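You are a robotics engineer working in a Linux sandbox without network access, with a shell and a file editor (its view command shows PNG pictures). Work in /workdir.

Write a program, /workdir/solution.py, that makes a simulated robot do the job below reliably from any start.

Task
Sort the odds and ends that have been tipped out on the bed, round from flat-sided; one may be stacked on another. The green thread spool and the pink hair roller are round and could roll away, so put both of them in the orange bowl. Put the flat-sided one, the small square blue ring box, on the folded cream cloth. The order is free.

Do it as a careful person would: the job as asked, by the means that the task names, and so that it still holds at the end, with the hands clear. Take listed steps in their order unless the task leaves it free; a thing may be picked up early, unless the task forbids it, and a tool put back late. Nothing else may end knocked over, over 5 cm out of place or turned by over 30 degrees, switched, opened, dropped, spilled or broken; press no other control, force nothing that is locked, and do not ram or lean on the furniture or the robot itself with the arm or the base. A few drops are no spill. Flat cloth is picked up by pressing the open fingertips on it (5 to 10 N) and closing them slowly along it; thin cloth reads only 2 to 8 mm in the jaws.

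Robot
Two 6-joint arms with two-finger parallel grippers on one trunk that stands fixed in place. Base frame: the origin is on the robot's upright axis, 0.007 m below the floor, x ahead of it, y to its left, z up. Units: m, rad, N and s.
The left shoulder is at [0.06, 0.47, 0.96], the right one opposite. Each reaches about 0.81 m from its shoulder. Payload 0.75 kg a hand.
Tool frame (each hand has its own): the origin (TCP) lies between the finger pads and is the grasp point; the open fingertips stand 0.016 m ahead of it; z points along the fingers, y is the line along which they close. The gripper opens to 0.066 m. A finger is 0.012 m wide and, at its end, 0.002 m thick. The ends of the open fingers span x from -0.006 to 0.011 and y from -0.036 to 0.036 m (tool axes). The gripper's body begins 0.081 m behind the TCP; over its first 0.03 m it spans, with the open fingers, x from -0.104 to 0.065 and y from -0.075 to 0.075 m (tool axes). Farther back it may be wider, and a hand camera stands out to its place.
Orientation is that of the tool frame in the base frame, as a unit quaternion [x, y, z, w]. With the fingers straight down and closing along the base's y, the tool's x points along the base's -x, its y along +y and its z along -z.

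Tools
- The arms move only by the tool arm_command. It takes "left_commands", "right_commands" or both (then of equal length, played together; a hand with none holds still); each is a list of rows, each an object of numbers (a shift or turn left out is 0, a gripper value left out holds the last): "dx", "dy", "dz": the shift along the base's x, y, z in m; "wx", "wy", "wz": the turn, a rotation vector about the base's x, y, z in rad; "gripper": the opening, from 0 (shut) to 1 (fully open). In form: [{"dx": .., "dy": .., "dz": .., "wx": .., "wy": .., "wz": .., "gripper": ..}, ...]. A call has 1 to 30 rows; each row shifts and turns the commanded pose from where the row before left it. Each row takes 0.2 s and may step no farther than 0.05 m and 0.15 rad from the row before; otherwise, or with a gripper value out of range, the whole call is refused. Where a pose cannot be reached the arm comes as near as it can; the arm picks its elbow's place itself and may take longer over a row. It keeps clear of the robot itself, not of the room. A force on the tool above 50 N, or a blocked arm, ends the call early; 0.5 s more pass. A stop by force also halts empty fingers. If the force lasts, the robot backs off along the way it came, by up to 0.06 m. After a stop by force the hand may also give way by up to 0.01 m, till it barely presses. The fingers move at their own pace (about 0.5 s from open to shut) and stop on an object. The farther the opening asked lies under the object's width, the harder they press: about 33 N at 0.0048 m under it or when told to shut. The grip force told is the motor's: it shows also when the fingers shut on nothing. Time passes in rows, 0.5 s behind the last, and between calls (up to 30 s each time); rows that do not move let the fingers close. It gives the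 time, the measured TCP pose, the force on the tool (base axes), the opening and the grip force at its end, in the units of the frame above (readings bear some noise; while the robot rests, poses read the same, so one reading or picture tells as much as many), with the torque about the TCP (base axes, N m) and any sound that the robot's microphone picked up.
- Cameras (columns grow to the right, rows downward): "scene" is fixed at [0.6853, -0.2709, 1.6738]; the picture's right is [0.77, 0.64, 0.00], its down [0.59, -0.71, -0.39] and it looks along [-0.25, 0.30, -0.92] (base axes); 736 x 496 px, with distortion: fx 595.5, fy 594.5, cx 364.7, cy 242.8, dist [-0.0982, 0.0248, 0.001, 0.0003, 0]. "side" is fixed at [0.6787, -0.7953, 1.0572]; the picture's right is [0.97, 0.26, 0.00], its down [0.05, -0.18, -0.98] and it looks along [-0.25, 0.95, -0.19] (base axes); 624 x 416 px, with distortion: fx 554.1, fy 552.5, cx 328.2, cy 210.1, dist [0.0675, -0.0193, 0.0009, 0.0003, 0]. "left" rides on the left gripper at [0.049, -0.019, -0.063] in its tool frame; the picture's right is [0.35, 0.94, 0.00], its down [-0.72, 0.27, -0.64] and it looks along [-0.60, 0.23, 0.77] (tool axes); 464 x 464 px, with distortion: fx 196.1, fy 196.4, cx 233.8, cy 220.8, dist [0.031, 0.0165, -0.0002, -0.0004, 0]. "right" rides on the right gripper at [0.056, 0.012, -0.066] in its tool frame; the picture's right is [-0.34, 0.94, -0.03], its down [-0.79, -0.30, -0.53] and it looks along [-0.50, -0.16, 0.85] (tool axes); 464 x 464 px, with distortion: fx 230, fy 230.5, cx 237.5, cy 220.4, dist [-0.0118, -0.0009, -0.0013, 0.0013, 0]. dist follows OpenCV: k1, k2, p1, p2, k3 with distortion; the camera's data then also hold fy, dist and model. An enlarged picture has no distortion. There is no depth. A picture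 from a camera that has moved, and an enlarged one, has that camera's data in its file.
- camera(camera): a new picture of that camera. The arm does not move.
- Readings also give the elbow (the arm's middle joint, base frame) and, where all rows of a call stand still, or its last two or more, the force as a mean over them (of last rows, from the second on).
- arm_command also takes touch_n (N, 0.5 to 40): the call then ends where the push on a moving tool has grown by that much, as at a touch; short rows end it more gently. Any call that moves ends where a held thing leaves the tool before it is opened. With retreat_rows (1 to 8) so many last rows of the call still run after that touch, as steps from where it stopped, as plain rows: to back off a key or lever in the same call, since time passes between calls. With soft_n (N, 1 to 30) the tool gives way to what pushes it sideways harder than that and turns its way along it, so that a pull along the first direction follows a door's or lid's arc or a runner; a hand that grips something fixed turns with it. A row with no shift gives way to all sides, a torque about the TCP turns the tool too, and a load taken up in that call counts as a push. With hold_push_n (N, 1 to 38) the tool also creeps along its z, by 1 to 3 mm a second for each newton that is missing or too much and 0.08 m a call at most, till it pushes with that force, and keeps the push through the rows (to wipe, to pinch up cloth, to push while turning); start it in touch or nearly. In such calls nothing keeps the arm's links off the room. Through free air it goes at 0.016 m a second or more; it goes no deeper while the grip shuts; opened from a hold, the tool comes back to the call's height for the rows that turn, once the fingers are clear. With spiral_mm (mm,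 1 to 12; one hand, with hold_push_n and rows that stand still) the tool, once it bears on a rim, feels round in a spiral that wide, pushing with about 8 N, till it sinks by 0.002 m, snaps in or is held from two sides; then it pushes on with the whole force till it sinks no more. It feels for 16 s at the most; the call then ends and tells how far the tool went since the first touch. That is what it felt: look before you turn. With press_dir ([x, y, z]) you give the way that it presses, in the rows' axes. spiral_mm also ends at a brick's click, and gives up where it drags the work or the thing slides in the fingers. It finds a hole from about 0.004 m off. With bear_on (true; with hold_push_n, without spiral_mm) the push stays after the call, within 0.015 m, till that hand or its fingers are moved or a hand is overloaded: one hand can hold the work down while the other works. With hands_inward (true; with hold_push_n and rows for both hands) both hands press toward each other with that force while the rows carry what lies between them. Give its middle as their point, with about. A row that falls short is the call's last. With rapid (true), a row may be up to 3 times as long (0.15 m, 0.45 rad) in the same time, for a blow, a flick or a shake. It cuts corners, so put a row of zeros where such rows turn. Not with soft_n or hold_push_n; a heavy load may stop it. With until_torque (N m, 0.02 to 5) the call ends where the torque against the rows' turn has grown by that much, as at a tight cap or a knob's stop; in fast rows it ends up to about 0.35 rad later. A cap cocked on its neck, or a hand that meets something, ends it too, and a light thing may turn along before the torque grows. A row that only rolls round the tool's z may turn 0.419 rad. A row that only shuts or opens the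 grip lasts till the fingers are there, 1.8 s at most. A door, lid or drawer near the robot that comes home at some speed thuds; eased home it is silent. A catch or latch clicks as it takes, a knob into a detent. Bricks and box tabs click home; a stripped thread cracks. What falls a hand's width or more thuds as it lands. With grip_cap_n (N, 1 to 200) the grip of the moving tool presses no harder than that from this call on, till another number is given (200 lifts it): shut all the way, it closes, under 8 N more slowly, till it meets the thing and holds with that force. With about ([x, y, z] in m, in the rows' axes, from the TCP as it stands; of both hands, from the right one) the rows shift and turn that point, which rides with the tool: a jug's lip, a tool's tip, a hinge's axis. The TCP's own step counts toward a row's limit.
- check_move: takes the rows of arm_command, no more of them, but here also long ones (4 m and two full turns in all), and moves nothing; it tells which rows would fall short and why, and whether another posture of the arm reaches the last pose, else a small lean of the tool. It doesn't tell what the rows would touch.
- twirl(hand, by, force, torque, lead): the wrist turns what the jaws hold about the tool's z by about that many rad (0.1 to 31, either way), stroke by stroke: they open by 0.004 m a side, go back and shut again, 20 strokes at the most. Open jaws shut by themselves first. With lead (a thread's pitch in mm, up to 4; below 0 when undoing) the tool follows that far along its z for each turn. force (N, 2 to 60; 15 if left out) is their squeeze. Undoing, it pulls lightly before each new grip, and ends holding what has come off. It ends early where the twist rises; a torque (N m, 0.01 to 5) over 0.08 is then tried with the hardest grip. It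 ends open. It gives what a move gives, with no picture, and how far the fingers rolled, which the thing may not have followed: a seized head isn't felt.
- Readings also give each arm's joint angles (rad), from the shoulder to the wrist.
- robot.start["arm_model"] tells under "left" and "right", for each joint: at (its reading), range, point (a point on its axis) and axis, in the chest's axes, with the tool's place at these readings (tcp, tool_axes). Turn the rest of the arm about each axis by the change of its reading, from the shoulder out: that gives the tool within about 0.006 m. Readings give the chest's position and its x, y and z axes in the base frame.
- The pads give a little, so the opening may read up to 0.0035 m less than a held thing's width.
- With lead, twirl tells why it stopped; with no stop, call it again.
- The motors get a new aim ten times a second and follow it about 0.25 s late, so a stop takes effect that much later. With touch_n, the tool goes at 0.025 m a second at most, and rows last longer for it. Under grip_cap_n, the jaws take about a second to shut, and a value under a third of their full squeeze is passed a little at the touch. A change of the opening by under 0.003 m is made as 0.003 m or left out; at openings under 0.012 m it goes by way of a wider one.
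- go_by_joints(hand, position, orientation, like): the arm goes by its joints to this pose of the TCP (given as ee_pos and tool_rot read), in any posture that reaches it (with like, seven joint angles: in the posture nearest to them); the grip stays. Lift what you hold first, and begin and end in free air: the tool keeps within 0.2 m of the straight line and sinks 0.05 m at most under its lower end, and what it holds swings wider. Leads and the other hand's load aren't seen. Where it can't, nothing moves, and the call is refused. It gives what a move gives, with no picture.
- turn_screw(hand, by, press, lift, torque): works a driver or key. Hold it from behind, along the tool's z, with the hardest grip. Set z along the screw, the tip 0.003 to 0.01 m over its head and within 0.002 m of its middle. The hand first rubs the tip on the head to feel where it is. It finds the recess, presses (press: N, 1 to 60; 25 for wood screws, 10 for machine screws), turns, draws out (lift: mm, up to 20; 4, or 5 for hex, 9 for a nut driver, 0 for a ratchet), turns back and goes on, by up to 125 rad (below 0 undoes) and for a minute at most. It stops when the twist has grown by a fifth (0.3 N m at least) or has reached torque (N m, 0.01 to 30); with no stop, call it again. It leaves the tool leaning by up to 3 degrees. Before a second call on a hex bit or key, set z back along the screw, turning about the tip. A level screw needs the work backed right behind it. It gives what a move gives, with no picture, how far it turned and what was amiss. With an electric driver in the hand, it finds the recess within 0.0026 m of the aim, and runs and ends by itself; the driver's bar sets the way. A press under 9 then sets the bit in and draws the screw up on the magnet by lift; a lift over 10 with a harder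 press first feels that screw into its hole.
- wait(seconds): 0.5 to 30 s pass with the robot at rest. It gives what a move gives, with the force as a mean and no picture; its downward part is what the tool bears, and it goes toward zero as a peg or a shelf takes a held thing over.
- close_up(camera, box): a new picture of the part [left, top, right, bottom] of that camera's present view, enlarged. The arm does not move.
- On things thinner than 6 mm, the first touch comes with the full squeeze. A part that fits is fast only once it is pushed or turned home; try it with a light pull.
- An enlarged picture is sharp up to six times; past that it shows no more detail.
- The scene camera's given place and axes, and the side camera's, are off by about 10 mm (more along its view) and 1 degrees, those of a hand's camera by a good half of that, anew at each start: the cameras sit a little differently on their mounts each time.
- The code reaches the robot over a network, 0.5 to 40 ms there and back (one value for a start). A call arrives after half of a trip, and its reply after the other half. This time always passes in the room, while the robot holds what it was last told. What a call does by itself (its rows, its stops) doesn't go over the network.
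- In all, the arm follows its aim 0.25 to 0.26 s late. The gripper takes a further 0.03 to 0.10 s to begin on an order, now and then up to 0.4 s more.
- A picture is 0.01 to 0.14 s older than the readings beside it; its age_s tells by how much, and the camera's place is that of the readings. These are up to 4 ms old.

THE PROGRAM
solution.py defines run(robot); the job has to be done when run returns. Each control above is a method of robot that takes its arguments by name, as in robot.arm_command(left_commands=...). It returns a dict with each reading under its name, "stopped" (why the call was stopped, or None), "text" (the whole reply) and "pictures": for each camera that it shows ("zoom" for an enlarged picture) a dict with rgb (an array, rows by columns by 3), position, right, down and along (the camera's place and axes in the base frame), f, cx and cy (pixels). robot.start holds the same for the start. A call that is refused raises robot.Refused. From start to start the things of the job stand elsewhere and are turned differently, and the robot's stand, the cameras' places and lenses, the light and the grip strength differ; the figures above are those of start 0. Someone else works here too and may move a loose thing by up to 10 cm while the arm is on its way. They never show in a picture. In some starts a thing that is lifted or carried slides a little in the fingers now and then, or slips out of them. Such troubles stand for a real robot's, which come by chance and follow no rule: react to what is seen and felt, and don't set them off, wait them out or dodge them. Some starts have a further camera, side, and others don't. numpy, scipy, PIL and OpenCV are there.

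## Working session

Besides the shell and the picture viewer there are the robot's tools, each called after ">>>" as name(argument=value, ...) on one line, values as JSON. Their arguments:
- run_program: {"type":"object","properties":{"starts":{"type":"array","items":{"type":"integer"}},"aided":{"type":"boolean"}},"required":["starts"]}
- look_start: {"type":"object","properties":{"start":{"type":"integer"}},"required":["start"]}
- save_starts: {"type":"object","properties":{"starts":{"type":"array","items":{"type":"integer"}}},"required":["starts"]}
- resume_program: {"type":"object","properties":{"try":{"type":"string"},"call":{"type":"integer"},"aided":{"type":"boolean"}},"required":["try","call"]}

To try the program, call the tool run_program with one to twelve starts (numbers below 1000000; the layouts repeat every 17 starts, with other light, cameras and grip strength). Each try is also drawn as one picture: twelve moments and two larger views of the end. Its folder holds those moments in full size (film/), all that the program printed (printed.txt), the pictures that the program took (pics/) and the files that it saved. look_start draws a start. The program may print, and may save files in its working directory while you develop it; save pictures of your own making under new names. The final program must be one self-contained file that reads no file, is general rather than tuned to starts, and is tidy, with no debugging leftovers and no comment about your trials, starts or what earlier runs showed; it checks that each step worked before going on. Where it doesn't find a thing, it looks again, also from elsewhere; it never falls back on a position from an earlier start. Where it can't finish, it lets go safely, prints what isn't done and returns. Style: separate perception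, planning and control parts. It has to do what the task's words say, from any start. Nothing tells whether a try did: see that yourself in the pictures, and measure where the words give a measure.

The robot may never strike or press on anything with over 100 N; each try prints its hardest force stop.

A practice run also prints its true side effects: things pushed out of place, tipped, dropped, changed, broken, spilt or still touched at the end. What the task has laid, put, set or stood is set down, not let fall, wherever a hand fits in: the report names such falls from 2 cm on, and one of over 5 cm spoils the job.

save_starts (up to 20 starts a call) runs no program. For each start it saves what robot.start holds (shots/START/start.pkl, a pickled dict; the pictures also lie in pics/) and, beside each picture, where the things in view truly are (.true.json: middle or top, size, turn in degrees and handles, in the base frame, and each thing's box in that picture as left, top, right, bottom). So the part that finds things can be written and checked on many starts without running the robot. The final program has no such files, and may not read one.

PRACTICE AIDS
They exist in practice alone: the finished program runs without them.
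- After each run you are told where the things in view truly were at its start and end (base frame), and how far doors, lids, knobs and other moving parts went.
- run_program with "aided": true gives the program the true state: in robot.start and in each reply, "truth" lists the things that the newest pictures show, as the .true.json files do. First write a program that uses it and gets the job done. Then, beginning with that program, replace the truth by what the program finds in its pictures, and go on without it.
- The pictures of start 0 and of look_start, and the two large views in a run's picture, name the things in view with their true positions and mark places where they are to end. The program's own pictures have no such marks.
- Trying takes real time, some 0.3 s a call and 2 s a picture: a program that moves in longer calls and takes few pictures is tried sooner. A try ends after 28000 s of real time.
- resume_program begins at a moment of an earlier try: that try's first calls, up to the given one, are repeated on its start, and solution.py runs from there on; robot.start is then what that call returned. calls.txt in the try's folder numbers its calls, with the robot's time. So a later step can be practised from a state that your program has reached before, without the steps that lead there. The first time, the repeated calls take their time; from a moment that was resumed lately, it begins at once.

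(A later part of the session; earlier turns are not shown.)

```bash
cd /workdir/dev; cat p4_control.py; cat dbg.py
```

```text
# ======================================================================================
# Control
# ======================================================================================

FAST, CARRY, SLOW = 0.032, 0.022, 0.008  # mean metres a row
GRIP_FORCE = 25
COARSE, FINE = 0.012, 0.004              # metres a step, when feeling the way down
ATTEMPTS = 6                             # to move each thing
SEARCHES = 2                             # that may be in vain, for each thing


class Setback(Exception):
    """A step has not worked; the job goes on from a new look at the bed."""


class Arm:
    """Moves one arm to true poses, making up for its soft joints and for its reading's error."""

    def __init__(self, robot, world, hand):
        self.robot, self.world, self.hand = robot, world, hand
        self.model = ArmModel(robot.start, hand)
        self.plan = Planner(world, hand, self.model)
        self.load = self.grip = None
        self._take_reading(robot.start)
        self._restart()

    def _take_reading(self, reply):
        self.read = Pose(np.array(reply[f"{self.hand}_ee_pos"]),
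                         Rotation.from_quat(reply[f"{self.hand}_tool_rot"]).as_matrix())
        self.opening = reply[f"{self.hand}_opening"]
        if self.load and not self.spans(self.load):
            self.load = None

    def _restart(self):
        self.aim, self.trim, self.heading = self.read, np.zeros(6), np.zeros(6)

    @property
    def pose(self):
        return self.read + self.world.errors[self.hand]

    def spans(self, thing):
        return thing.grip[0] < self.opening < thing.grip[1]

    def solids(self):
        """The arm's bodies, as they hide the bed from the scene camera."""
        upper, fore, _ = self.model.links(self.model.angles(self.read.p, self.read.R))
        link = Solid.around(corners([-0.04, 0.04], [-0.04, 0.04], [-0.03, self.model.fore + 0.03]))
        wrist = Solid.around(corners([-0.035, 0.035], [-0.035, 0.035], [-0.09, -self.model.hand]))
        return [link.at(upper), link.at(fore)] + [s.at(self.pose) for s in [wrist] + hand_solids(self.opening)]

    def _send(self, rows, **options):
        load = self.load
        for first in range(0, len(rows), 30):
            reply = self.robot.arm_command(**{f"{self.hand}_commands": rows[first:first + 30]}, **options)
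            self._take_reading(reply)
            if reply["stopped"]:
                self._restart()
                raise Setback(reply["stopped"])
        if load and not self.load:
            raise Setback(f"the {load.name} has slipped out")

    def _lag(self, pose):
        """By how much each joint stays behind its command, from friction and from the arm's weight."""
        reach = length((pose.p - self.model.hand * pose.R[:, 2] - self.model.shoulder)[:2])
        friction = np.array([0.003, 0.004 + 0.035 * reach, 0.008, 0.0, 0.003, 0.0])
        return friction * self.heading - [0.0, 0.02 * reach, 0.005, 0.0, 0.0, 0.0]

    def move(self, goal, pace=FAST, learning=0.8):
        """Go straight to a pose, easing in and out. Returns by how much the tool fell short."""
        goal = self.model.drawn_in(goal + -self.world.errors[self.hand], 0.005)
        anchor, last = (self.model.angles(pose.p, pose.R) for pose in (self.read, goal))
        count = int(max(length(goal.p - self.read.p), 0.3 * length((goal - self.read)[3:]),
                        0.25 * np.abs(last - anchor)[3:].max()) / pace) + 1
        rows = []
        for pose in self.model.path(self.read, goal, (1 - np.cos(np.linspace(0, np.pi, count + 1)[1:])) / 2):
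            angles = self.model.angles(pose.p, pose.R)
            moving = np.abs(angles - anchor) > 0.002
            self.heading = np.where(moving, np.sign(angles - anchor), self.heading)
            anchor = np.where(moving, angles, anchor)
            aim = self.model.drawn_in(self.model.links(angles + self._lag(pose))[2] + self.trim, 0.002)
            step, self.aim = aim - self.aim, aim
            pieces = int(max(length(step[:3]) / 0.049, length(step[3:]) / 0.145)) + 1
            rows += [dict(zip(("dx", "dy", "dz", "wx", "wy", "wz"), (step / pieces).tolist()))] * pieces
        self._send(rows)
        short = goal - self.read
        if length(short[:3]) > 0.035:
            self._restart()
            raise Setback(f"the {self.hand} hand does not get to where it is sent")
        most = np.repeat([0.012, 0.05], 3)
        self.trim = self.trim + learning * np.clip(short, -most, most)
        return short[:3]

    def settle(self, goal, pace=SLOW, within=0.002):
        """Move, and mend what the soft joints leave over, but do not bear down on what is in the way."""
        trim, short = self.trim, self.move(goal, pace)
        for _ in range(3):
            if length(short) < within:
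                break
            before, short = short, self.move(goal, pace)
            if max(before[2], short[2]) < -0.002 and short[2] < 0.75 * before[2]:
                self.trim[2] = trim[2]
                break

    def rise(self, height, pace=FAST):
        for _ in range(2):
            if self.pose.p[2] < height - 0.008:
                self.move(self.pose.at_height(height), pace)

    def travel(self, goal, height=None, pace=FAST):
        """Go to a pose, and across no lower than `height`; if none is given, over everything."""
        if height is None:
            height = self.world.top() + 0.055
        self.rise(height, pace)
        if goal.p[2] < height - 0.01:
            self.move(goal.at_height(height), pace)
        self.move(goal, pace)

    def withdraw(self):
        """Draw the open fingers up and off a thing."""
        self.move(self.pose.shifted(HOVER * way_up(self.pose)), SLOW)

    def lower(self, goal, step):
        """Go down to a pose in steps, but stop where the soft arm stays behind. Tells if the way was free."""
        start, least = self.pose, np.inf
        for share in np.linspace(0, 1, int(length(goal.p - start.p) / step + 1.8))[1:]:
            lag = -self.move(start + share * (goal - start), SLOW, learning=np.r_[0.3, 0.3, np.zeros(4)])[2]
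            least = min(least, lag)
            if lag - least > 0.003 + 0.4 * step:
                return False
        return True

    def set_opening(self, opening, steps=1):
        if abs(opening - self.opening) > 0.003:
            widths = np.linspace(self.opening, opening, steps + 1)[1:]
            self._send([{"gripper": float(np.clip(w / FULL_OPENING, 0, 1))} for w in widths],
                       grip_cap_n=GRIP_FORCE)

    def let_go(self):
        thing, self.load = self.load, None
        self.world.relocate(thing, self.pose @ self.grip)
        self.set_opening(clear_opening(thing), steps=3)
        self.withdraw()


class Job:
    """Brings each thing to its home, one transfer at a time, and checks the outcome."""

    def __init__(self, robot):
        self.world = world = World()
        self.arms = {hand: Arm(robot, world, hand) for hand in HANDS}
        self.eyes = Eyes(robot, world, self.arms)
        self.homes = {world.spool: world.bowl, world.roller: world.bowl, world.box: world.cloth}
        self.attempts = dict.fromkeys(self.homes, 0)
        self.vain_searches = dict.fromkeys([world.bowl, world.cloth, *self.homes], 0)
        self.calibrated = set()
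        self.inspected = {}
        self.troubles = (Setback, robot.Refused)

    def run(self):
        """Returns the things that are not where they belong."""
        for arm in self.arms.values():
            self.eyes.calibrate(arm)
        while True:
            self.take_stock()
            due = [thing for thing in self.homes if self.is_due(thing)]
            if not due:
                return [thing for thing, home in self.homes.items() if not self.world.is_home(thing, home)]
            thing = min(due, key=lambda thing: self.attempts[thing] // 2)
            self.attempts[thing] += 1
            self.attempt(self.transfer, thing)

    def attempt(self, step, *arguments):
        """Take a step, and tell if it went through."""
        try:
            step(*arguments)
        except self.troubles as trouble:
            print(f"Looking again: {trouble}")
            return False
        return True

    def is_due(self, thing):
        """Whether a thing has to be moved and can be moved now."""
        home = self.homes[thing]
        if not (thing.found and home.found) or self.attempts[thing] >= ATTEMPTS:
            return False
        covered = any(length((other.pose.p - thing.pose.p)[:2]) < 0.6 * thing.size[0]
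                      and other.pose.p[2] > thing.pose.p[2] + 0.02
                      for other in self.world.others(thing) if other in self.homes)
        tipped = not thing.is_round and thing.pose.R[2, 2] < 0.7 and self.attempts[thing] < ATTEMPTS - 2
        return not covered and (tipped or not self.world.is_home(thing, home))

    # ---- Looking ----

    def take_stock(self):
        """With the hands clear, find everything: by the scene camera, else by the hands' cameras."""
        self.clear_hands()
        self.eyes.survey()
        for thing in self.vain_searches:
            if not thing.found and self.vain_searches[thing] < SEARCHES:
                for arm in self.arms.values():
                    if not thing.found:
                        self.attempt(self.search, arm, thing)
                        self.clear_hands()
                self.vain_searches[thing] += not thing.found

    def search(self, arm, thing):
        """Look for a thing from above: where it was last, in the bowl, and all over the bed."""
        world, shoulder = self.world, arm.model.shoulder
        level = shoulder[2] - 0.2 if world.level() is None else world.level()
        places = [other.pose.p for other in (thing, world.bowl) if other.pose is not None]
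        places += [np.array([x, share * shoulder[1], level]) for x, share in
                   ((0.4, 0.2), (0.6, 0.2), (0.6, 0.8), (0.4, 0.8))]
        for place in places:
            if place[0] > 0.28 and length((place - shoulder)[:2]) < 0.75:
                self.calibrate(arm, place)
                arm.travel(arm.plan.viewpoint(place, 0.22))
                if self.eyes.glance(arm, thing):
                    return

    def calibrate(self, arm, point):
        """Find the hand camera's mount, with the bright bed behind the fingers."""
        if arm.hand in self.calibrated:
            return
        outward = (point - arm.model.shoulder) * [1, 1, 0]
        place = arm.model.shoulder + unit(outward) * min(length(outward) - 0.05, 0.48)
        place[2] = point[2] + 0.2
        for yaw in (0.0, 0.5, -0.5):
            arm.travel(Pose(place, turn(UP * yaw) @ arm.model.facing(place)))
            if self.eyes.calibrate(arm):
                break
        self.calibrated.add(arm.hand)

    def inspect(self, arm, home):
        """Measure a home from close by, unless this arm has done so since it last moved."""
        if length(self.inspected.get((arm, home), np.inf) - home.pose.p) > 0.01:
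            for distance in (0.2, 0.11):
                arm.travel(arm.plan.viewpoint(home.pose.p + UP * home.size[1] / 2, distance))
                if self.eyes.glance(arm, home):
                    self.inspected[arm, home] = home.pose.p

    def track(self, arm, thing):
        """Look at the thing that the hand is going for. Returns how far it is from where it was expected."""
        expected = thing.pose.p - arm.pose.p
        if not any(self.eyes.glance(arm, thing) for _ in range(2)):
            raise Setback(f"the {thing.name} is not where it was")
        return length(thing.pose.p - arm.pose.p - expected)

    # ---- Moving the things ----

    def choose(self, thing):
        """The arm for a thing, and where it takes it: home, or to where the other arm can go on."""
        world, home = self.world, self.homes[thing]
        ways = []
        for arm, other in zip(self.arms.values(), reversed(self.arms.values())):
            ways.append((arm, home, partial(home_site, world, thing, home), 0.0))
            to_home, to_thing = (length((t.pose.p - other.model.shoulder)[:2]) for t in (home, thing))
            if world.bowl.found and world.cloth.found and to_thing > max(0.62, to_home):
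                ways.append((arm, None, partial(relay_site, world, thing, other.model), 5.0))
        costs = [arm.plan.transfer(thing, site()).cost + detour for arm, _, site, detour in ways]
        return ways[np.argmin(costs)][:3] if min(costs) < np.inf else None

    def transfer(self, thing):
        way = self.choose(thing)
        if way is None:
            for seen in (self.homes[thing], thing):
                self.search(min(self.arms.values(), key=lambda a: length(a.model.shoulder - seen.pose.p)), seen)
                self.clear_hands()
            raise Setback(f"no hand can take the {thing.name} to the {self.homes[thing].name}")
        arm, home, site = way
        self.calibrate(arm, thing.pose.p)
        if home:
            self.inspect(arm, home)
        self.pick(arm, thing, site)
        lifted = arm.pose
        if not self.attempt(self.put, arm, home, site, True) and arm.load:
            self.carry(arm, lifted)
            self.eyes.survey()
            self.put(arm, home, site, False)

    def pick(self, arm, thing, site):
        """Close in on a thing in stages, looking and planning anew at each, then take and lift it."""
        def plan(kept):
            option = arm.plan.transfer(thing, site(), kept)
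            if option.pose is None:
                raise Setback(f"the {arm.hand} hand has no way to take the {thing.name}")
            return option.pose

        arm.set_opening(clear_opening(thing))
        grasp, close_by = plan(None), False
        for _ in range(10):
            hover = grasp.shifted(HOVER * way_up(grasp))
            if close_by:
                arm.settle(hover, 1.5 * SLOW, within=0.004)
            else:
                arm.travel(arm.model.drawn_in(hover.shifted(-0.08 * hover.R[:, 2]), 0.015))
            surprise = self.track(arm, thing)
            planned, grasp = grasp, plan(grasp)
            if close_by and surprise < 0.005 and grasp.is_near(planned, 0.006, 0.12):
                if self.straddle(arm, thing, grasp):
                    break
                arm.plan.failed.append(grasp)
                arm.withdraw()
                planned, grasp = grasp, plan(grasp)
            close_by = grasp.is_near(planned, 0.02, 0.4)
        else:
            raise Setback(f"the hand does not come round the {thing.name}")
        grip = seated(thing, arm.pose)
        arm.set_opening(0.0)
        if not arm.spans(thing):
            arm.plan.failed.append(grasp)
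            arm.set_opening(clear_opening(thing))
            raise Setback(f"the fingers have missed the {thing.name}")
        arm.load, arm.grip, thing.found = thing, grip, False
        arm.move(arm.pose.shifted(0.025 * UP), SLOW)

    def straddle(self, arm, thing, grasp):
        """Lower the open fingers to both sides of a thing. Tells if it is seen well between them."""
        offset = grasp.p - thing.pose.p
        if not arm.lower(grasp, COARSE):
            return False
        for tolerance in ([0.004, 0.003, 0.005], [0.005, 0.004, 0.006], [0.007, 0.005, 0.008]):
            self.track(arm, thing)
            grasp = Pose(thing.pose.p + offset, grasp.R)
            off = (grasp.p - arm.pose.p) @ arm.pose.R
            if (np.abs(off) < tolerance).all():
                return True
            if length(off) > 0.012:
                break
            arm.settle(grasp)
        return False

    def carry(self, arm, goal):
        """Take the load across till it hangs over a pose."""
        height = arm.plan.carrying_height(arm.load, arm.grip, arm.pose, goal)
        arm.travel(goal.at_height(height), height, CARRY)

    def put(self, arm, home, site, wary):
        """Carry the load over its site, lower it in stages till it touches, and let go.

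        If wary, stop where the home is not seen on arrival or the load touches too early.
        """
        thing = arm.load

        def plan(kept):
            option = arm.plan.placement(thing, arm.grip, site(), kept)
            if option.pose is None:
                raise Setback(f"the {arm.hand} hand has no way to set the {thing.name} down")
            return option.pose, option.rise

        self.eyes.glance(arm, home)
        (place, rise), close_by = plan(None), False
        for _ in range(8):
            if not close_by:
                self.carry(arm, place)
            elif not arm.lower(place.shifted(UP * max(0.02, rise)), COARSE):
                arm.plan.failed.append(place)
                raise Setback(f"something is in the way of the {thing.name}")
            if self.eyes.glance(arm, None if close_by else home) is False and wary:
                raise Setback(f"the {home.name} is not where it was")
            planned, (place, rise) = place, plan(place)
            if close_by and place.is_near(planned, 0.01, 0.2):
                break
            close_by = place.is_near(planned, 0.015, 0.3)
        else:
            raise Setback(f"the place for the {thing.name} does not stay put")
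        touched = not arm.lower(place.shifted(UP * (rise or -site().depth)), FINE)
        if wary and touched and arm.pose.p[2] - place.p[2] > rise + 0.012:
            arm.plan.failed.append(place)
            raise Setback(f"the {thing.name} has touched down too early")
        arm.let_go()
        self.eyes.glance(arm, thing)

    # ---- Clearing the hands ----

    def clear_hands(self):
        """Put down what is still held, and park the arms out of each other's way and the camera's view."""
        for arm in self.arms.values():
            if arm.load:
                self.attempt(self.put, arm, None, partial(former_site, self.world, arm.load), False)
            if arm.load:
                self.attempt(arm.lower, arm.pose.at_height(self.world.level()), COARSE)
            if arm.load:
                self.attempt(arm.let_go)
            any(self.attempt(self.park, arm) for _ in range(3))

    def park(self, arm):
        place = arm.model.shoulder + [0.25, 0.0, 0.09]
        if length(arm.pose.p - place) > 0.05:
            arm.travel(Pose(place, arm.model.facing(place)), self.world.top() + 0.1)
        arm.set_opening(FULL_OPENING)


def run(robot):
    job = Job(robot)
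    astray = job.run()
    for thing in astray:
        print(f"Not done: the {thing.name} is not seen in its place ({job.homes[thing].name}).")
    if not astray:
        print("Done: the spool and the roller are in the bowl, the ring box is on the cloth.")


# ---- development harness (not part of the final program) ----
import pickle as _pk, time as _tm, traceback as _tb
np.set_printoptions(precision=1, suppress=True, linewidth=200)
_S = dict(log=[], truth={}, n=0, t=0.0, fits=[])
_NAMES = {'bowl': 'drip bowl', 'cloth': 'polishing cloth'}
class _Rec:
    def __init__(s, r):
        s.r, s.start, s.Refused = r, r.start, r.Refused; s.keep('start', {}, r.start)
    def keep(s, name, kw, rep):
        for t in rep.get('truth') or []: _S['truth'][t['name']] = t
        slim = dict(rep); slim['pictures'] = {k: dict(v, rgb=cv2.imencode('.png', np.asarray(v['rgb']))[1]) for k, v in rep.get('pictures', {}).items()}
        _S['log'].append((name, kw, slim)); _S['n'] = len(_S['log']) - 1; _S['t'] = rep.get('time', _S['t']); _S['last'] = rep if 'time' in rep else _S.get('last')
        for v in rep.get('pictures', {}).values(): v['n'] = _S['n']
    def __getattr__(s, name):
        def call(**kw):
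            rep = getattr(s.r, name)(**kw); s.keep(name, kw, rep)
            for line in rep['text'].split('\n'):
                if 'sound' in line or 'heard' in line or 'short' in line: _say('   !!', line)
            return rep
        return call
def _say(*a): print(f"[{_S['n']:3d} {_S['t']:5.1f}]", *a)
def _wrap(cls, name, after=None, before=None):
    f = getattr(cls, name)
    def g(*a, **k):
        if before: before(*a, **k)
        t = _tm.process_time(); r = f(*a, **k); _S['dt'] = _tm.process_time() - t
        if after: after(r, *a, **k)
        return r
    setattr(cls, name, g)
def _true(thing):
    t = _S['truth'].get(_NAMES.get(thing.name, thing.name))
    return None if t is None else np.array(t['centre']) + (thing.pose.R[:, 2] * .0076 if thing.name == 'ring box' else 0)
def _abs(r, w, thing, pic, s):
    if s.pose is not None: _S['fits'].append((pic.n, thing.name, s.quality, pic.project(_S['pts'])))
    if not r: return
    t = _true(thing)
    _say(f"   see {pic.source:5s} {thing.name[-6:]:6s} q{s.quality:.2f} p", _mm(thing.pose.p), 'z', _mm(thing.pose.R[:, 2] / 10), f"s{thing.scale:.2f}", '' if t is None else f"err {_mm(thing.pose.p - t)}", 'MOVED' * _S.pop('moved', 0), 'BAD' * int(t is not None and length(thing.pose.p - t) > (.04 if w.spread('scene')[0] > .0105 else .018)))
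def _mm(v): return ','.join(f"{x * 1000:.0f}" for x in v)
_wrap(Picture, '__init__', lambda r, s, d, *a, **k: setattr(s, 'n', d.get('n')))
_wrap(World, 'absorb', _abs, lambda w, thing, pic, s: _S.update(moved=0, pts=s.pose and Finder(pic, thing, [], None).contour(s.pose)[0]))
_wrap(World, 'relocate', lambda *a, **k: _S.update(moved=1))
_wrap(Finder, 'polish', lambda r, f, *a, **k: _S.setdefault('q', []).append(round(float(r.quality), 2)) or _S.update(ls=r))
_wrap(Eyes, '_seek', lambda r, e, thing, *a, **k: (not r and _S['q']) and _say('   MISS', thing.name, _S['q']), lambda *a, **k: _S.update(q=[]))
def _grip(r, e, arm, pic):
    s = _S['ls']
    if s.pose is not None: _S['fits'].append((pic.n, 'held', s.quality, pic.project(Finder(pic, arm.load, [], None).contour(s.pose)[0])))
    _say('   grip', f"q{s.quality:.2f}", _mm(arm.grip.p), _mm(arm.grip.R[:, 2] / 10), 'was', _mm(_S['g'].p), _mm(_S['g'].R[:, 2] / 10))
_wrap(Eyes, '_see_grip', _grip, lambda e, arm, pic: _S.update(g=arm.grip))
_wrap(Eyes, 'glance', lambda r, e, arm, *a, **k: _say('  glance', arm.hand[0], _mm(e.world.errors[arm.hand] * np.repeat([1, .0573], 3)), f"cpu {_S['dt']:.1f}"))
_wrap(Eyes, 'survey', lambda r, e, *a, **k: _say('SURVEY', e.world.errors['scene'] * np.repeat([1000, 57.3], 3), f"cpu {_S['dt']:.1f}"))
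_wrap(Eyes, 'calibrate', lambda r, e, arm: _say('  cal', arm.hand, r, [(round(float(q), 2), m.p * 1000) for q, m in e.mount_fits[arm.hand]]))
_wrap(Arm, 'move', lambda r, arm, goal, *a, **k: _say('  move', arm.hand[0], _mm(goal.p), 'short', _mm(r), 'Fz', _S['last'][arm.hand + '_ft_force'][2], 'trim', _mm(arm.trim[:3]), 'o', arm.opening))
_wrap(Arm, 'set_opening', lambda r, arm, o, *a, **k: _say('  jaws', o, arm.opening, _S['last'][arm.hand + '_finger_force']))
def _tr(r, pl, thing, *a, **k):
    _say('  plan', pl.hand, thing.name, round(float(r.cost), 1), '' if r.pose is None else f"tilt {np.degrees(np.arccos(-r.pose.R[2, 2])):.0f} q {np.degrees(pl.model.angles(r.pose.p, r.pose.R)).round()}", f"cpu {_S['dt']:.1f}")
_wrap(Planner, 'transfer', _tr)
for _n in ('pick', 'put', 'search', 'inspect'):
    _wrap(Job, _n, None, lambda j, *a, _n=_n, **k: _say(_n.upper(), *[getattr(x, 'name', getattr(x, 'hand', '')) for x in a]))
_wrap(Arm, 'lower', lambda r, arm, goal, step: (step < .005 or not r) and _say('TOUCHED' if step < .005 else 'BLOCKED', not r, _mm(arm.pose.p - goal.p), *(['load at', _mm((arm.pose @ arm.grip).p), 'axis', _mm((arm.pose @ arm.grip).R[:, 2] / 10), f"tilt {np.degrees(np.arccos(-goal.R[2, 2])):.0f}"] if arm.load else [])))
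def _pl(r, pl, thing, grip, *a, **k):
    if 'limit' not in k: _say('  place', round(float(r.cost), 1), '' if r.pose is None else f"{_mm(r.pose.p)} rise {r.rise} gap {_mm(np.minimum(gaps(laden_solids(thing, grip), [r.pose.shifted(UP * r.rise)], pl.obstacles(thing)), .099))} q {np.degrees(pl.model.angles(r.pose.p, r.pose.R)).round()}", f"cpu {_S['dt']:.1f}")
_wrap(Planner, 'placement', _pl)
_run = run
def run(robot):
    try: _run(_Rec(robot))
    except Exception: _tb.print_exc(); print(_tb.format_exc())
    finally: _pk.dump((_S['log'], _S['fits']), open('log.pkl', 'wb'))
    print('\n' * 3 + ' ' * 2500)
```

```bash
cd /workdir/dev; cat rp.py; cat brief.sh; cat f.sh; cat ed.py; cat build.sh; cat v.py
```

```text
# replay a logged run's pictures through the present perception
import sys,time
from v import *
import soldbg as S
from z import proj
def dec(p,n): return dict(p,rgb=cv2.imdecode(p['rgb'],1),n=n)
class Fake:
    Refused=RuntimeError
    def __init__(s,L): s.L=L;s.start=L[0][2];s.n=0
    def camera(s,camera): return {'pictures':{camera:dec(s.L[s.n][2]['pictures'][camera],s.n)}}
    def close_up(s,camera,box):
        p=dec(s.L[s.n][2]['pictures'][camera],-1);m=s.n+1;c=(np.array(box[:2])+box[2:])/2;best=[]
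        while m<len(s.L) and s.L[m][0]=='close_up':
            b=np.array(s.L[m][1]['box']);best.append((np.max(np.abs(c-(b[:2]+b[2:])/2)/(b[2]-b[0])/[1.7,1]),m));m+=1
        if best and min(best)[0]<.3: m=min(best)[1];return {'pictures':{'zoom':dec(s.L[m][2]['pictures']['zoom'],m)}}
        k=3;im=cv2.resize(p['rgb'][box[1]:box[3],box[0]:box[2]],None,fx=k,fy=k,interpolation=cv2.INTER_CUBIC)
        return {'pictures':{'zoom':dict(p,rgb=im,f=p['f']*k,fy=p['fy']*k,cx=(p['cx']-box[0]+.5)*k-.5,cy=(p['cy']-box[1]+.5)*k-.5)}}
def replay(run,spans):
    L,_=log(run);F=Fake(L);j=S.Job(F);w=j.world
    for n,(name,kw,rep) in enumerate(L):
        F.n=S._S['n']=n
        for t in rep.get('truth') or []: S._S['truth'][t['name']]=t
        if name=='arm_command':
            a=j.arms['left' if 'left_commands' in kw else 'right'];before=a.pose;ld=a.load;a._take_reading(rep);a.load=ld;g=kw[a.hand+'_commands'][-1].get('gripper')
            if g==0:
                t=min((t for t in j.homes if t.pose),key=lambda t:S.length(t.pose.p-a.pose.p))
                if a.spans(t): a.load,a.grip,t.found=t,S.seated(t,before),False
            elif a.load and (g or not a.spans(a.load)): w.relocate(a.load,before@a.grip);a.load=None
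        if name!='camera': continue
        c=kw['camera']
        if c!='scene' and len(j.eyes.mount_fits[c])<2: j.eyes.calibrate(j.arms[c]);continue
        if not any(a<=n<=b for a,b in spans): continue
        if c=='scene': j.eyes.survey();continue
        a=j.arms[c];z=a.pose.R[:,2]
        j.eyes.glance(a,j.homes[a.load] if a.load else min((t for t in w.things[:5] if t.pose),key=lambda t:S.length(np.cross(t.pose.p-a.pose.p,z))+.02*(not t.is_small)))
    os.makedirs('/workdir/runs/rep'+run[3:],exist_ok=True);pickle.dump((L,S._S['fits']),open('/workdir/runs/rep'+run[3:]+'/log.pkl','wb'))
if __name__=='__main__':
    v=list(map(int,sys.argv[2:])) or [0,9999];replay(sys.argv[1],list(zip(v[::2],v[1::2])))
grep -E "PICK|PUT|SEARCH|UNLOAD|INSPECT|Looking|SURVEY|TOUCH|BLOCKED|BAD|jaws 0.0 |Done|Not done|Error|!!|Trace" $1/printed.txt | sed -e 's/SURVEY.*/SURVEY/' | cut -c1-${2:-110}
f () 
{ 
    awk -v a=$2 -v b=$3 '{n=substr($0,2,3)+0; if(substr($0,1,1)!="[")n=m; m=n; if(n>=a&&n<=b)print}' $1/printed.txt | sed 's/  */ /g' | cut -c1-150
}
class Ed:
    def __init__(e,f): e.f=f;e.s=open(f).read()
    def __enter__(e): return e
    def __exit__(e,t,*a):
        if t is None: open(e.f,'w').write(e.s)
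    def sub(e,a,b,new):
        i=e.s.index(a);j=e.s.index(b,i) if b else len(e.s);e.s=e.s[:i]+new+e.s[j:]
    def rep(e,a,b):
        assert e.s.count(a)==1,(a,e.s.count(a));e.s=e.s.replace(a,b)
cd /workdir/dev; cat p1_geometry.py p2_perception.py p3_planning.py p4_control.py > sol.py; cat sol.py dbg.py > soldbg.py
if [ "$1" = final ]; then cp sol.py ../solution.py; else cp soldbg.py ../solution.py; fi
# v.py run n n n ... : pictures of a run with the fits drawn in  (RAW=1: without)
import sys,os
from sheet import *
def log(run): return pickle.load(open(f'/workdir/runs/{run}/log.pkl','rb'))
if __name__=='__main__':
    ims=[];SZ=int(os.environ.get('SZ',400))
    for a in sys.argv[1:]:
        if 'start' in a: L,F=log(a);run=a;continue
        n=int(a)
        for cam,p in L[n][2]['pictures'].items():
            im=cv2.imdecode(p['rgb'],1);k=SZ/max(im.shape[:2]);im=cv2.resize(im,None,fx=k,fy=k,interpolation=cv2.INTER_AREA if k<1 else cv2.INTER_CUBIC)
            for m,name,q,px in F:
                if m==n and not os.environ.get('RAW'):
                    for u in (px+.5)*k-.5: cv2.circle(im,tuple(np.round(u).astype(int).tolist()),0,(255,255,0) if name!='held' else (0,255,255),-1)
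                    u=(px.mean(0)*k).clip(10,SZ-60).astype(int);cv2.putText(im,f"{name[-5:]}{q:.2f}",(int(u[0])+15,int(u[1])),0,.35,(255,0,255),1)
            cv2.putText(im,f"{run[9:]}:{n} {cam}",(3,14),0,.5,(0,255,0),1);ims.append(im)
    grid(ims,int(os.environ.get('N',4)),'a.png')
```

```bash
cd /workdir; sh dev/brief.sh runs/007_start11; grep -E "grip|g box" runs/007_start11/printed.txt | sed 's/  */ /g' | cut -c1-130 | sed -n 25,100p
```

```text
[  9   6.0] SURVEY
[ 11  15.7] INSPECT right bowl
[ 15  20.1] PICK right thread spool 
[ 26  34.9]   jaws 0.0 0.0257 26.9
[ 27  36.2] PUT right bowl  
[ 47  54.4] TOUCHED True 4,1,14 load at 434,-326,718 axis -4,-5,100 tilt 9
[ 58  63.1] SURVEY
[ 58  63.1] INSPECT right bowl
[ 58  63.1] PICK right hair roller 
[ 69 101.6]   jaws 0.0 0.0254 26.7
[ 70 102.9] PUT right bowl  
[ 91 125.6] TOUCHED True 1,-0,13 load at 463,-302,727 axis 3,-16,99 tilt 14
[102 134.9] SURVEY
[104 141.2] INSPECT left cloth
[109 145.4] PICK left ring box 
[120 160.0]   jaws 0.0 0.0489 27.2
[121 161.4] PUT left cloth  
[140 180.6] TOUCHED False -1,1,-2 load at 464,110,752 axis 69,69,-20 tilt 49
[150 192.9] SURVEY
[150 192.9] INSPECT left cloth
[150 192.9] PICK left ring box 
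Looking again: the hand does not come round the ring box
[175 260.4]    see scene ng box q0.93 p 470,110,707 z -71,-70,0 s0.98 err 6,2,-47 MOVED BAD
[177 260.4] SURVEY
[177 260.4] INSPECT left cloth
[177 260.4] PICK left ring box 
Looking again: the hand does not come round the ring box
[204 329.4]    see scene ng box q0.93 p 470,109,705 z 71,70,-4 s0.98 err -5,-9,-49 MOVED BAD
[206 329.4] SURVEY
[206 329.4] INSPECT left cloth
[206 329.4] PICK left ring box 
[220 350.2]   jaws 0.0 0.0491 27.2
[221 351.5] PUT left cloth  
[226 361.6]    see left  cloth  q0.81 p 468,95,704 z -12,14,98 s1.02 err 5,-13,-16 MOVED BAD
[240 372.7] TOUCHED False 1,-1,5 load at 473,100,750 axis -24,-34,91 tilt 46
[243 376.3]    see left  cloth  q0.80 p 464,94,709 z -13,9,99 s1.02 err -0,-14,-11  BAD
[250 384.5] SURVEY
Done: the spool and the roller are in the bowl, the ring box is on the cloth.
[109 145.4] plan left ring box 2.6 tilt 25 q [-53. 78. 32. -16. 49. 48.] cpu 0.2
[112 149.4] see left ng box q0.81 p 423,-79,734 z -7,-0,100 s0.99 err 1,2,-3 
[112 149.4] plan left ring box 3.3 tilt 25 q [-53. 78. 31. -16. 50. 48.] cpu 0.1
[114 152.3] see left ng box q0.82 p 423,-79,734 z -7,-1,100 s0.98 err 2,2,-2 
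[114 152.3] plan left ring box 3.4 tilt 30 q [-52. 76. 38. -24. 43. 55.] cpu 0.1
[119 156.9] see left ng box q0.60 p 423,-79,735 z -7,0,100 s0.98 err 2,2,-2 
[122 161.4] grip q0.61 1,0,3 -49,1,-87 was 2,0,5 -49,-0,-87
[125 165.2] grip q0.63 1,0,3 -49,1,-87 was 1,0,3 -49,1,-87
[128 167.5] grip q0.72 1,0,4 51,-0,86 was 1,0,3 -49,1,-87
[131 173.9] grip q0.63 0,-1,6 48,-1,88 was 1,0,4 51,-0,86
[133 175.2] grip q0.64 0,-1,6 49,-1,87 was 0,-1,6 48,-1,88
[143 184.3] see left ng box q0.91 p 467,111,744 z -71,-70,12 s0.98 err 3,4,-11 MOVED 
[148 192.9] see scene ng box q0.93 p 469,112,740 z -71,-70,2 s0.98 err 5,4,-14 
[150 192.9] plan right ring box 13.6 tilt 45 q [ 58. 80. 35. -31. 24. 36.] cpu 0.0
[150 192.9] plan left ring box 9.6 tilt 41 q [-56. 69. 57. 46. 64. 52.] cpu 0.5
[150 192.9] plan left ring box 8.8 tilt 41 q [-56. 69. 57. 46. 64. 52.] cpu 0.4
[150 192.9] PICK left ring box 
[150 192.9] plan left ring box 9.6 tilt 41 q [-56. 69. 57. 46. 64. 52.] cpu 0.5
[152 203.1] see left ng box q0.82 p 470,109,742 z 69,67,-28 s0.98 err -5,-9,-10 MOVED 
[152 203.1] plan left ring box 32.3 tilt 45 q [-27. 77. 40. -44. 80. 120.] cpu 0.5
[154 208.9] see left ng box q0.94 p 468,109,756 z -70,-68,23 s0.98 err 5,1,-0 MOVED 
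[154 208.9] plan left ring box 7.8 tilt 35 q [-54. 67. 54. 38. 67. 61.] cpu 0.5
[156 214.2] see left ng box q0.74 p 466,114,740 z 69,68,-26 s0.98 err -8,-4,-12 MOVED 
[156 214.2] plan left ring box 30.1 tilt 45 q [-27. 78. 39. -43. 81. 119.] cpu 0.5
[158 219.5] see left ng box q0.93 p 468,110,757 z -70,-68,23 s0.98 err 4,2,1 MOVED 
[158 219.5] plan left ring box 7.8 tilt 35 q [-54. 67. 54. 38. 67. 62.] cpu 0.5
[160 224.9] see left ng box q0.89 p 470,117,738 z 70,71,0 s0.98 err -5,-2,-16 MOVED 
[160 224.9] plan left ring box 15.5 tilt 40 q [-28. 76. 41. -39. 79. 121.] cpu 0.5
[162 230.1] see left ng box q0.93 p 467,109,756 z -70,-67,25 s0.98 err 4,2,-0 MOVED 
[162 230.1] plan left ring box 7.8 tilt 35 q [-54. 67. 54. 38. 67. 61.] cpu 0.5
[164 235.5] see left ng box q0.88 p 469,115,739 z 70,71,1 s0.98 err -6,-3,-15 MOVED 
[164 235.5] plan left ring box 15.3 tilt 40 q [-27. 74. 46. -41. 75. 121.] cpu 0.5
[166 240.9] see left ng box q0.94 p 467,109,756 z -69,-68,24 s0.98 err 3,1,-0 MOVED 
[166 240.9] plan left ring box 7.7 tilt 35 q [-54. 68. 54. 38. 67. 61.] cpu 0.5
[168 246.3] see left ng box q0.90 p 470,116,739 z 71,71,1 s0.98 err -4,-2,-15 MOVED 
[168 246.3] plan left ring box 15.5 tilt 40 q [-27. 74. 45. -41. 75. 121.] cpu 0.5
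[170 251.6] see left ng box q0.95 p 467,109,756 z -70,-68,24 s0.98 err 4,1,0 MOVED 
[170 251.6] plan left ring box 7.7 tilt 35 q [-54. 68. 53. 38. 67. 61.] cpu 0.5
Looking again: the hand does not come round the ring box
[175 260.4] see scene ng box q0.93 p 470,110,707 z -71,-70,0 s0.98 err 6,2,-47 MOVED BAD
[177 260.4] plan right ring box inf cpu 0.0
[177 260.4] plan left ring box 10.0 tilt 41 q [-56. 73. 55. 48. 62. 48.] cpu 0.5
[177 260.4] plan left ring box 9.3 tilt 41 q [-56. 73. 55. 48. 62. 48.] cpu 0.4
[177 260.4] PICK left ring box 
[177 260.4] plan left ring box 10.0 tilt 41 q [-56. 73. 55. 48. 62. 48.] cpu 0.5
[180 270.9] see left ng box q0.87 p 466,114,743 z 68,67,-30 s0.98 err -8,-4,-9 MOVED 
[180 270.9] plan left ring box 35.0 tilt 45 q [-27. 77. 40. -44. 81. 120.] cpu 0.6
[183 277.9] see left ng box q0.92 p 469,110,757 z -70,-68,23 s0.98 err 5,2,2 MOVED 
[183 277.9] plan left ring box 7.7 tilt 35 q [-54. 67. 54. 39. 67. 62.] cpu 0.5
[185 283.2] see left ng box q0.89 p 470,117,739 z 71,71,0 s0.98 err -5,-2,-15 MOVED 
[185 283.2] plan left ring box 15.6 tilt 40 q [-28. 76. 41. -39. 79. 121.] cpu 0.5
[187 288.6] see left ng box q0.94 p 467,110,757 z -70,-67,25 s0.98 err 4,2,1 MOVED 
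[187 288.6] plan left ring box 7.8 tilt 35 q [-54. 67. 54. 38. 67. 62.] cpu 0.5
[189 293.9] see left ng box q0.74 p 467,113,740 z 69,68,-26 s0.98 err -7,-5,-12 MOVED 
[189 293.9] plan left ring box 30.4 tilt 45 q [-27. 78. 39. -43. 82. 119.] cpu 0.5
[191 299.3] see left ng box q0.93 p 468,110,757 z -70,-68,23 s0.98 err 4,3,2 MOVED 
[191 299.3] plan left ring box 7.8 tilt 35 q [-54. 67. 54. 38. 67. 62.] cpu 0.5
[193 304.6] see left ng box q0.89 p 470,117,738 z 71,71,1 s0.98 err -4,-2,-16 MOVED 
[193 304.6] plan left ring box 15.7 tilt 40 q [-27. 74. 45. -41. 75. 121.] cpu 0.5
[195 309.8] see left ng box q0.95 p 467,109,757 z -70,-67,24 s0.98 err 4,1,1 MOVED 
[195 309.8] plan left ring box 7.7 tilt 35 q [-54. 67. 54. 39. 67. 61.] cpu 0.5
[197 315.1] see left ng box q0.75 p 467,114,740 z 68,68,-27 s0.98 err -8,-4,-12 MOVED 
[197 315.1] plan left ring box 31.1 tilt 45 q [-27. 78. 39. -43. 82. 118.] cpu 0.5
[199 320.5] see left ng box q0.93 p 467,110,755 z -70,-68,23 s0.98 err 4,2,-0 MOVED 
[199 320.5] plan left ring box 7.8 tilt 35 q [-54. 67. 54. 38. 67. 62.] cpu 0.5
Looking again: the hand does not come round the ring box
[204 329.4] see scene ng box q0.93 p 470,109,705 z 71,70,-4 s0.98 err -5,-9,-49 MOVED BAD
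[206 329.4] plan right ring box inf cpu 0.0
[206 329.4] plan left ring box 13.3 tilt 36 q [-28. 75. 50. -41. 64. -49.] cpu 0.5
[206 329.4] plan left ring box 12.6 tilt 36 q [-28. 75. 50. -41. 64. -49.] cpu 0.4
[206 329.4] PICK left ring box 
[206 329.4] plan left ring box 13.3 tilt 36 q [-28. 75. 50. -41. 64. -49.] cpu 0.5
[209 337.1] see left ng box q0.91 p 469,111,741 z 71,70,-5 s0.98 err -5,-8,-13 
[209 337.1] plan left ring box 12.2 tilt 40 q [-27. 73. 47. -42. 74. -52.] cpu 0.5
[212 340.2] see left ng box q0.95 p 469,111,742 z 71,70,-5 s0.98 err -6,-8,-11 
[212 340.2] plan left ring box 10.7 tilt 40 q [-27. 73. 47. -42. 74. -52.] cpu 0.5
```

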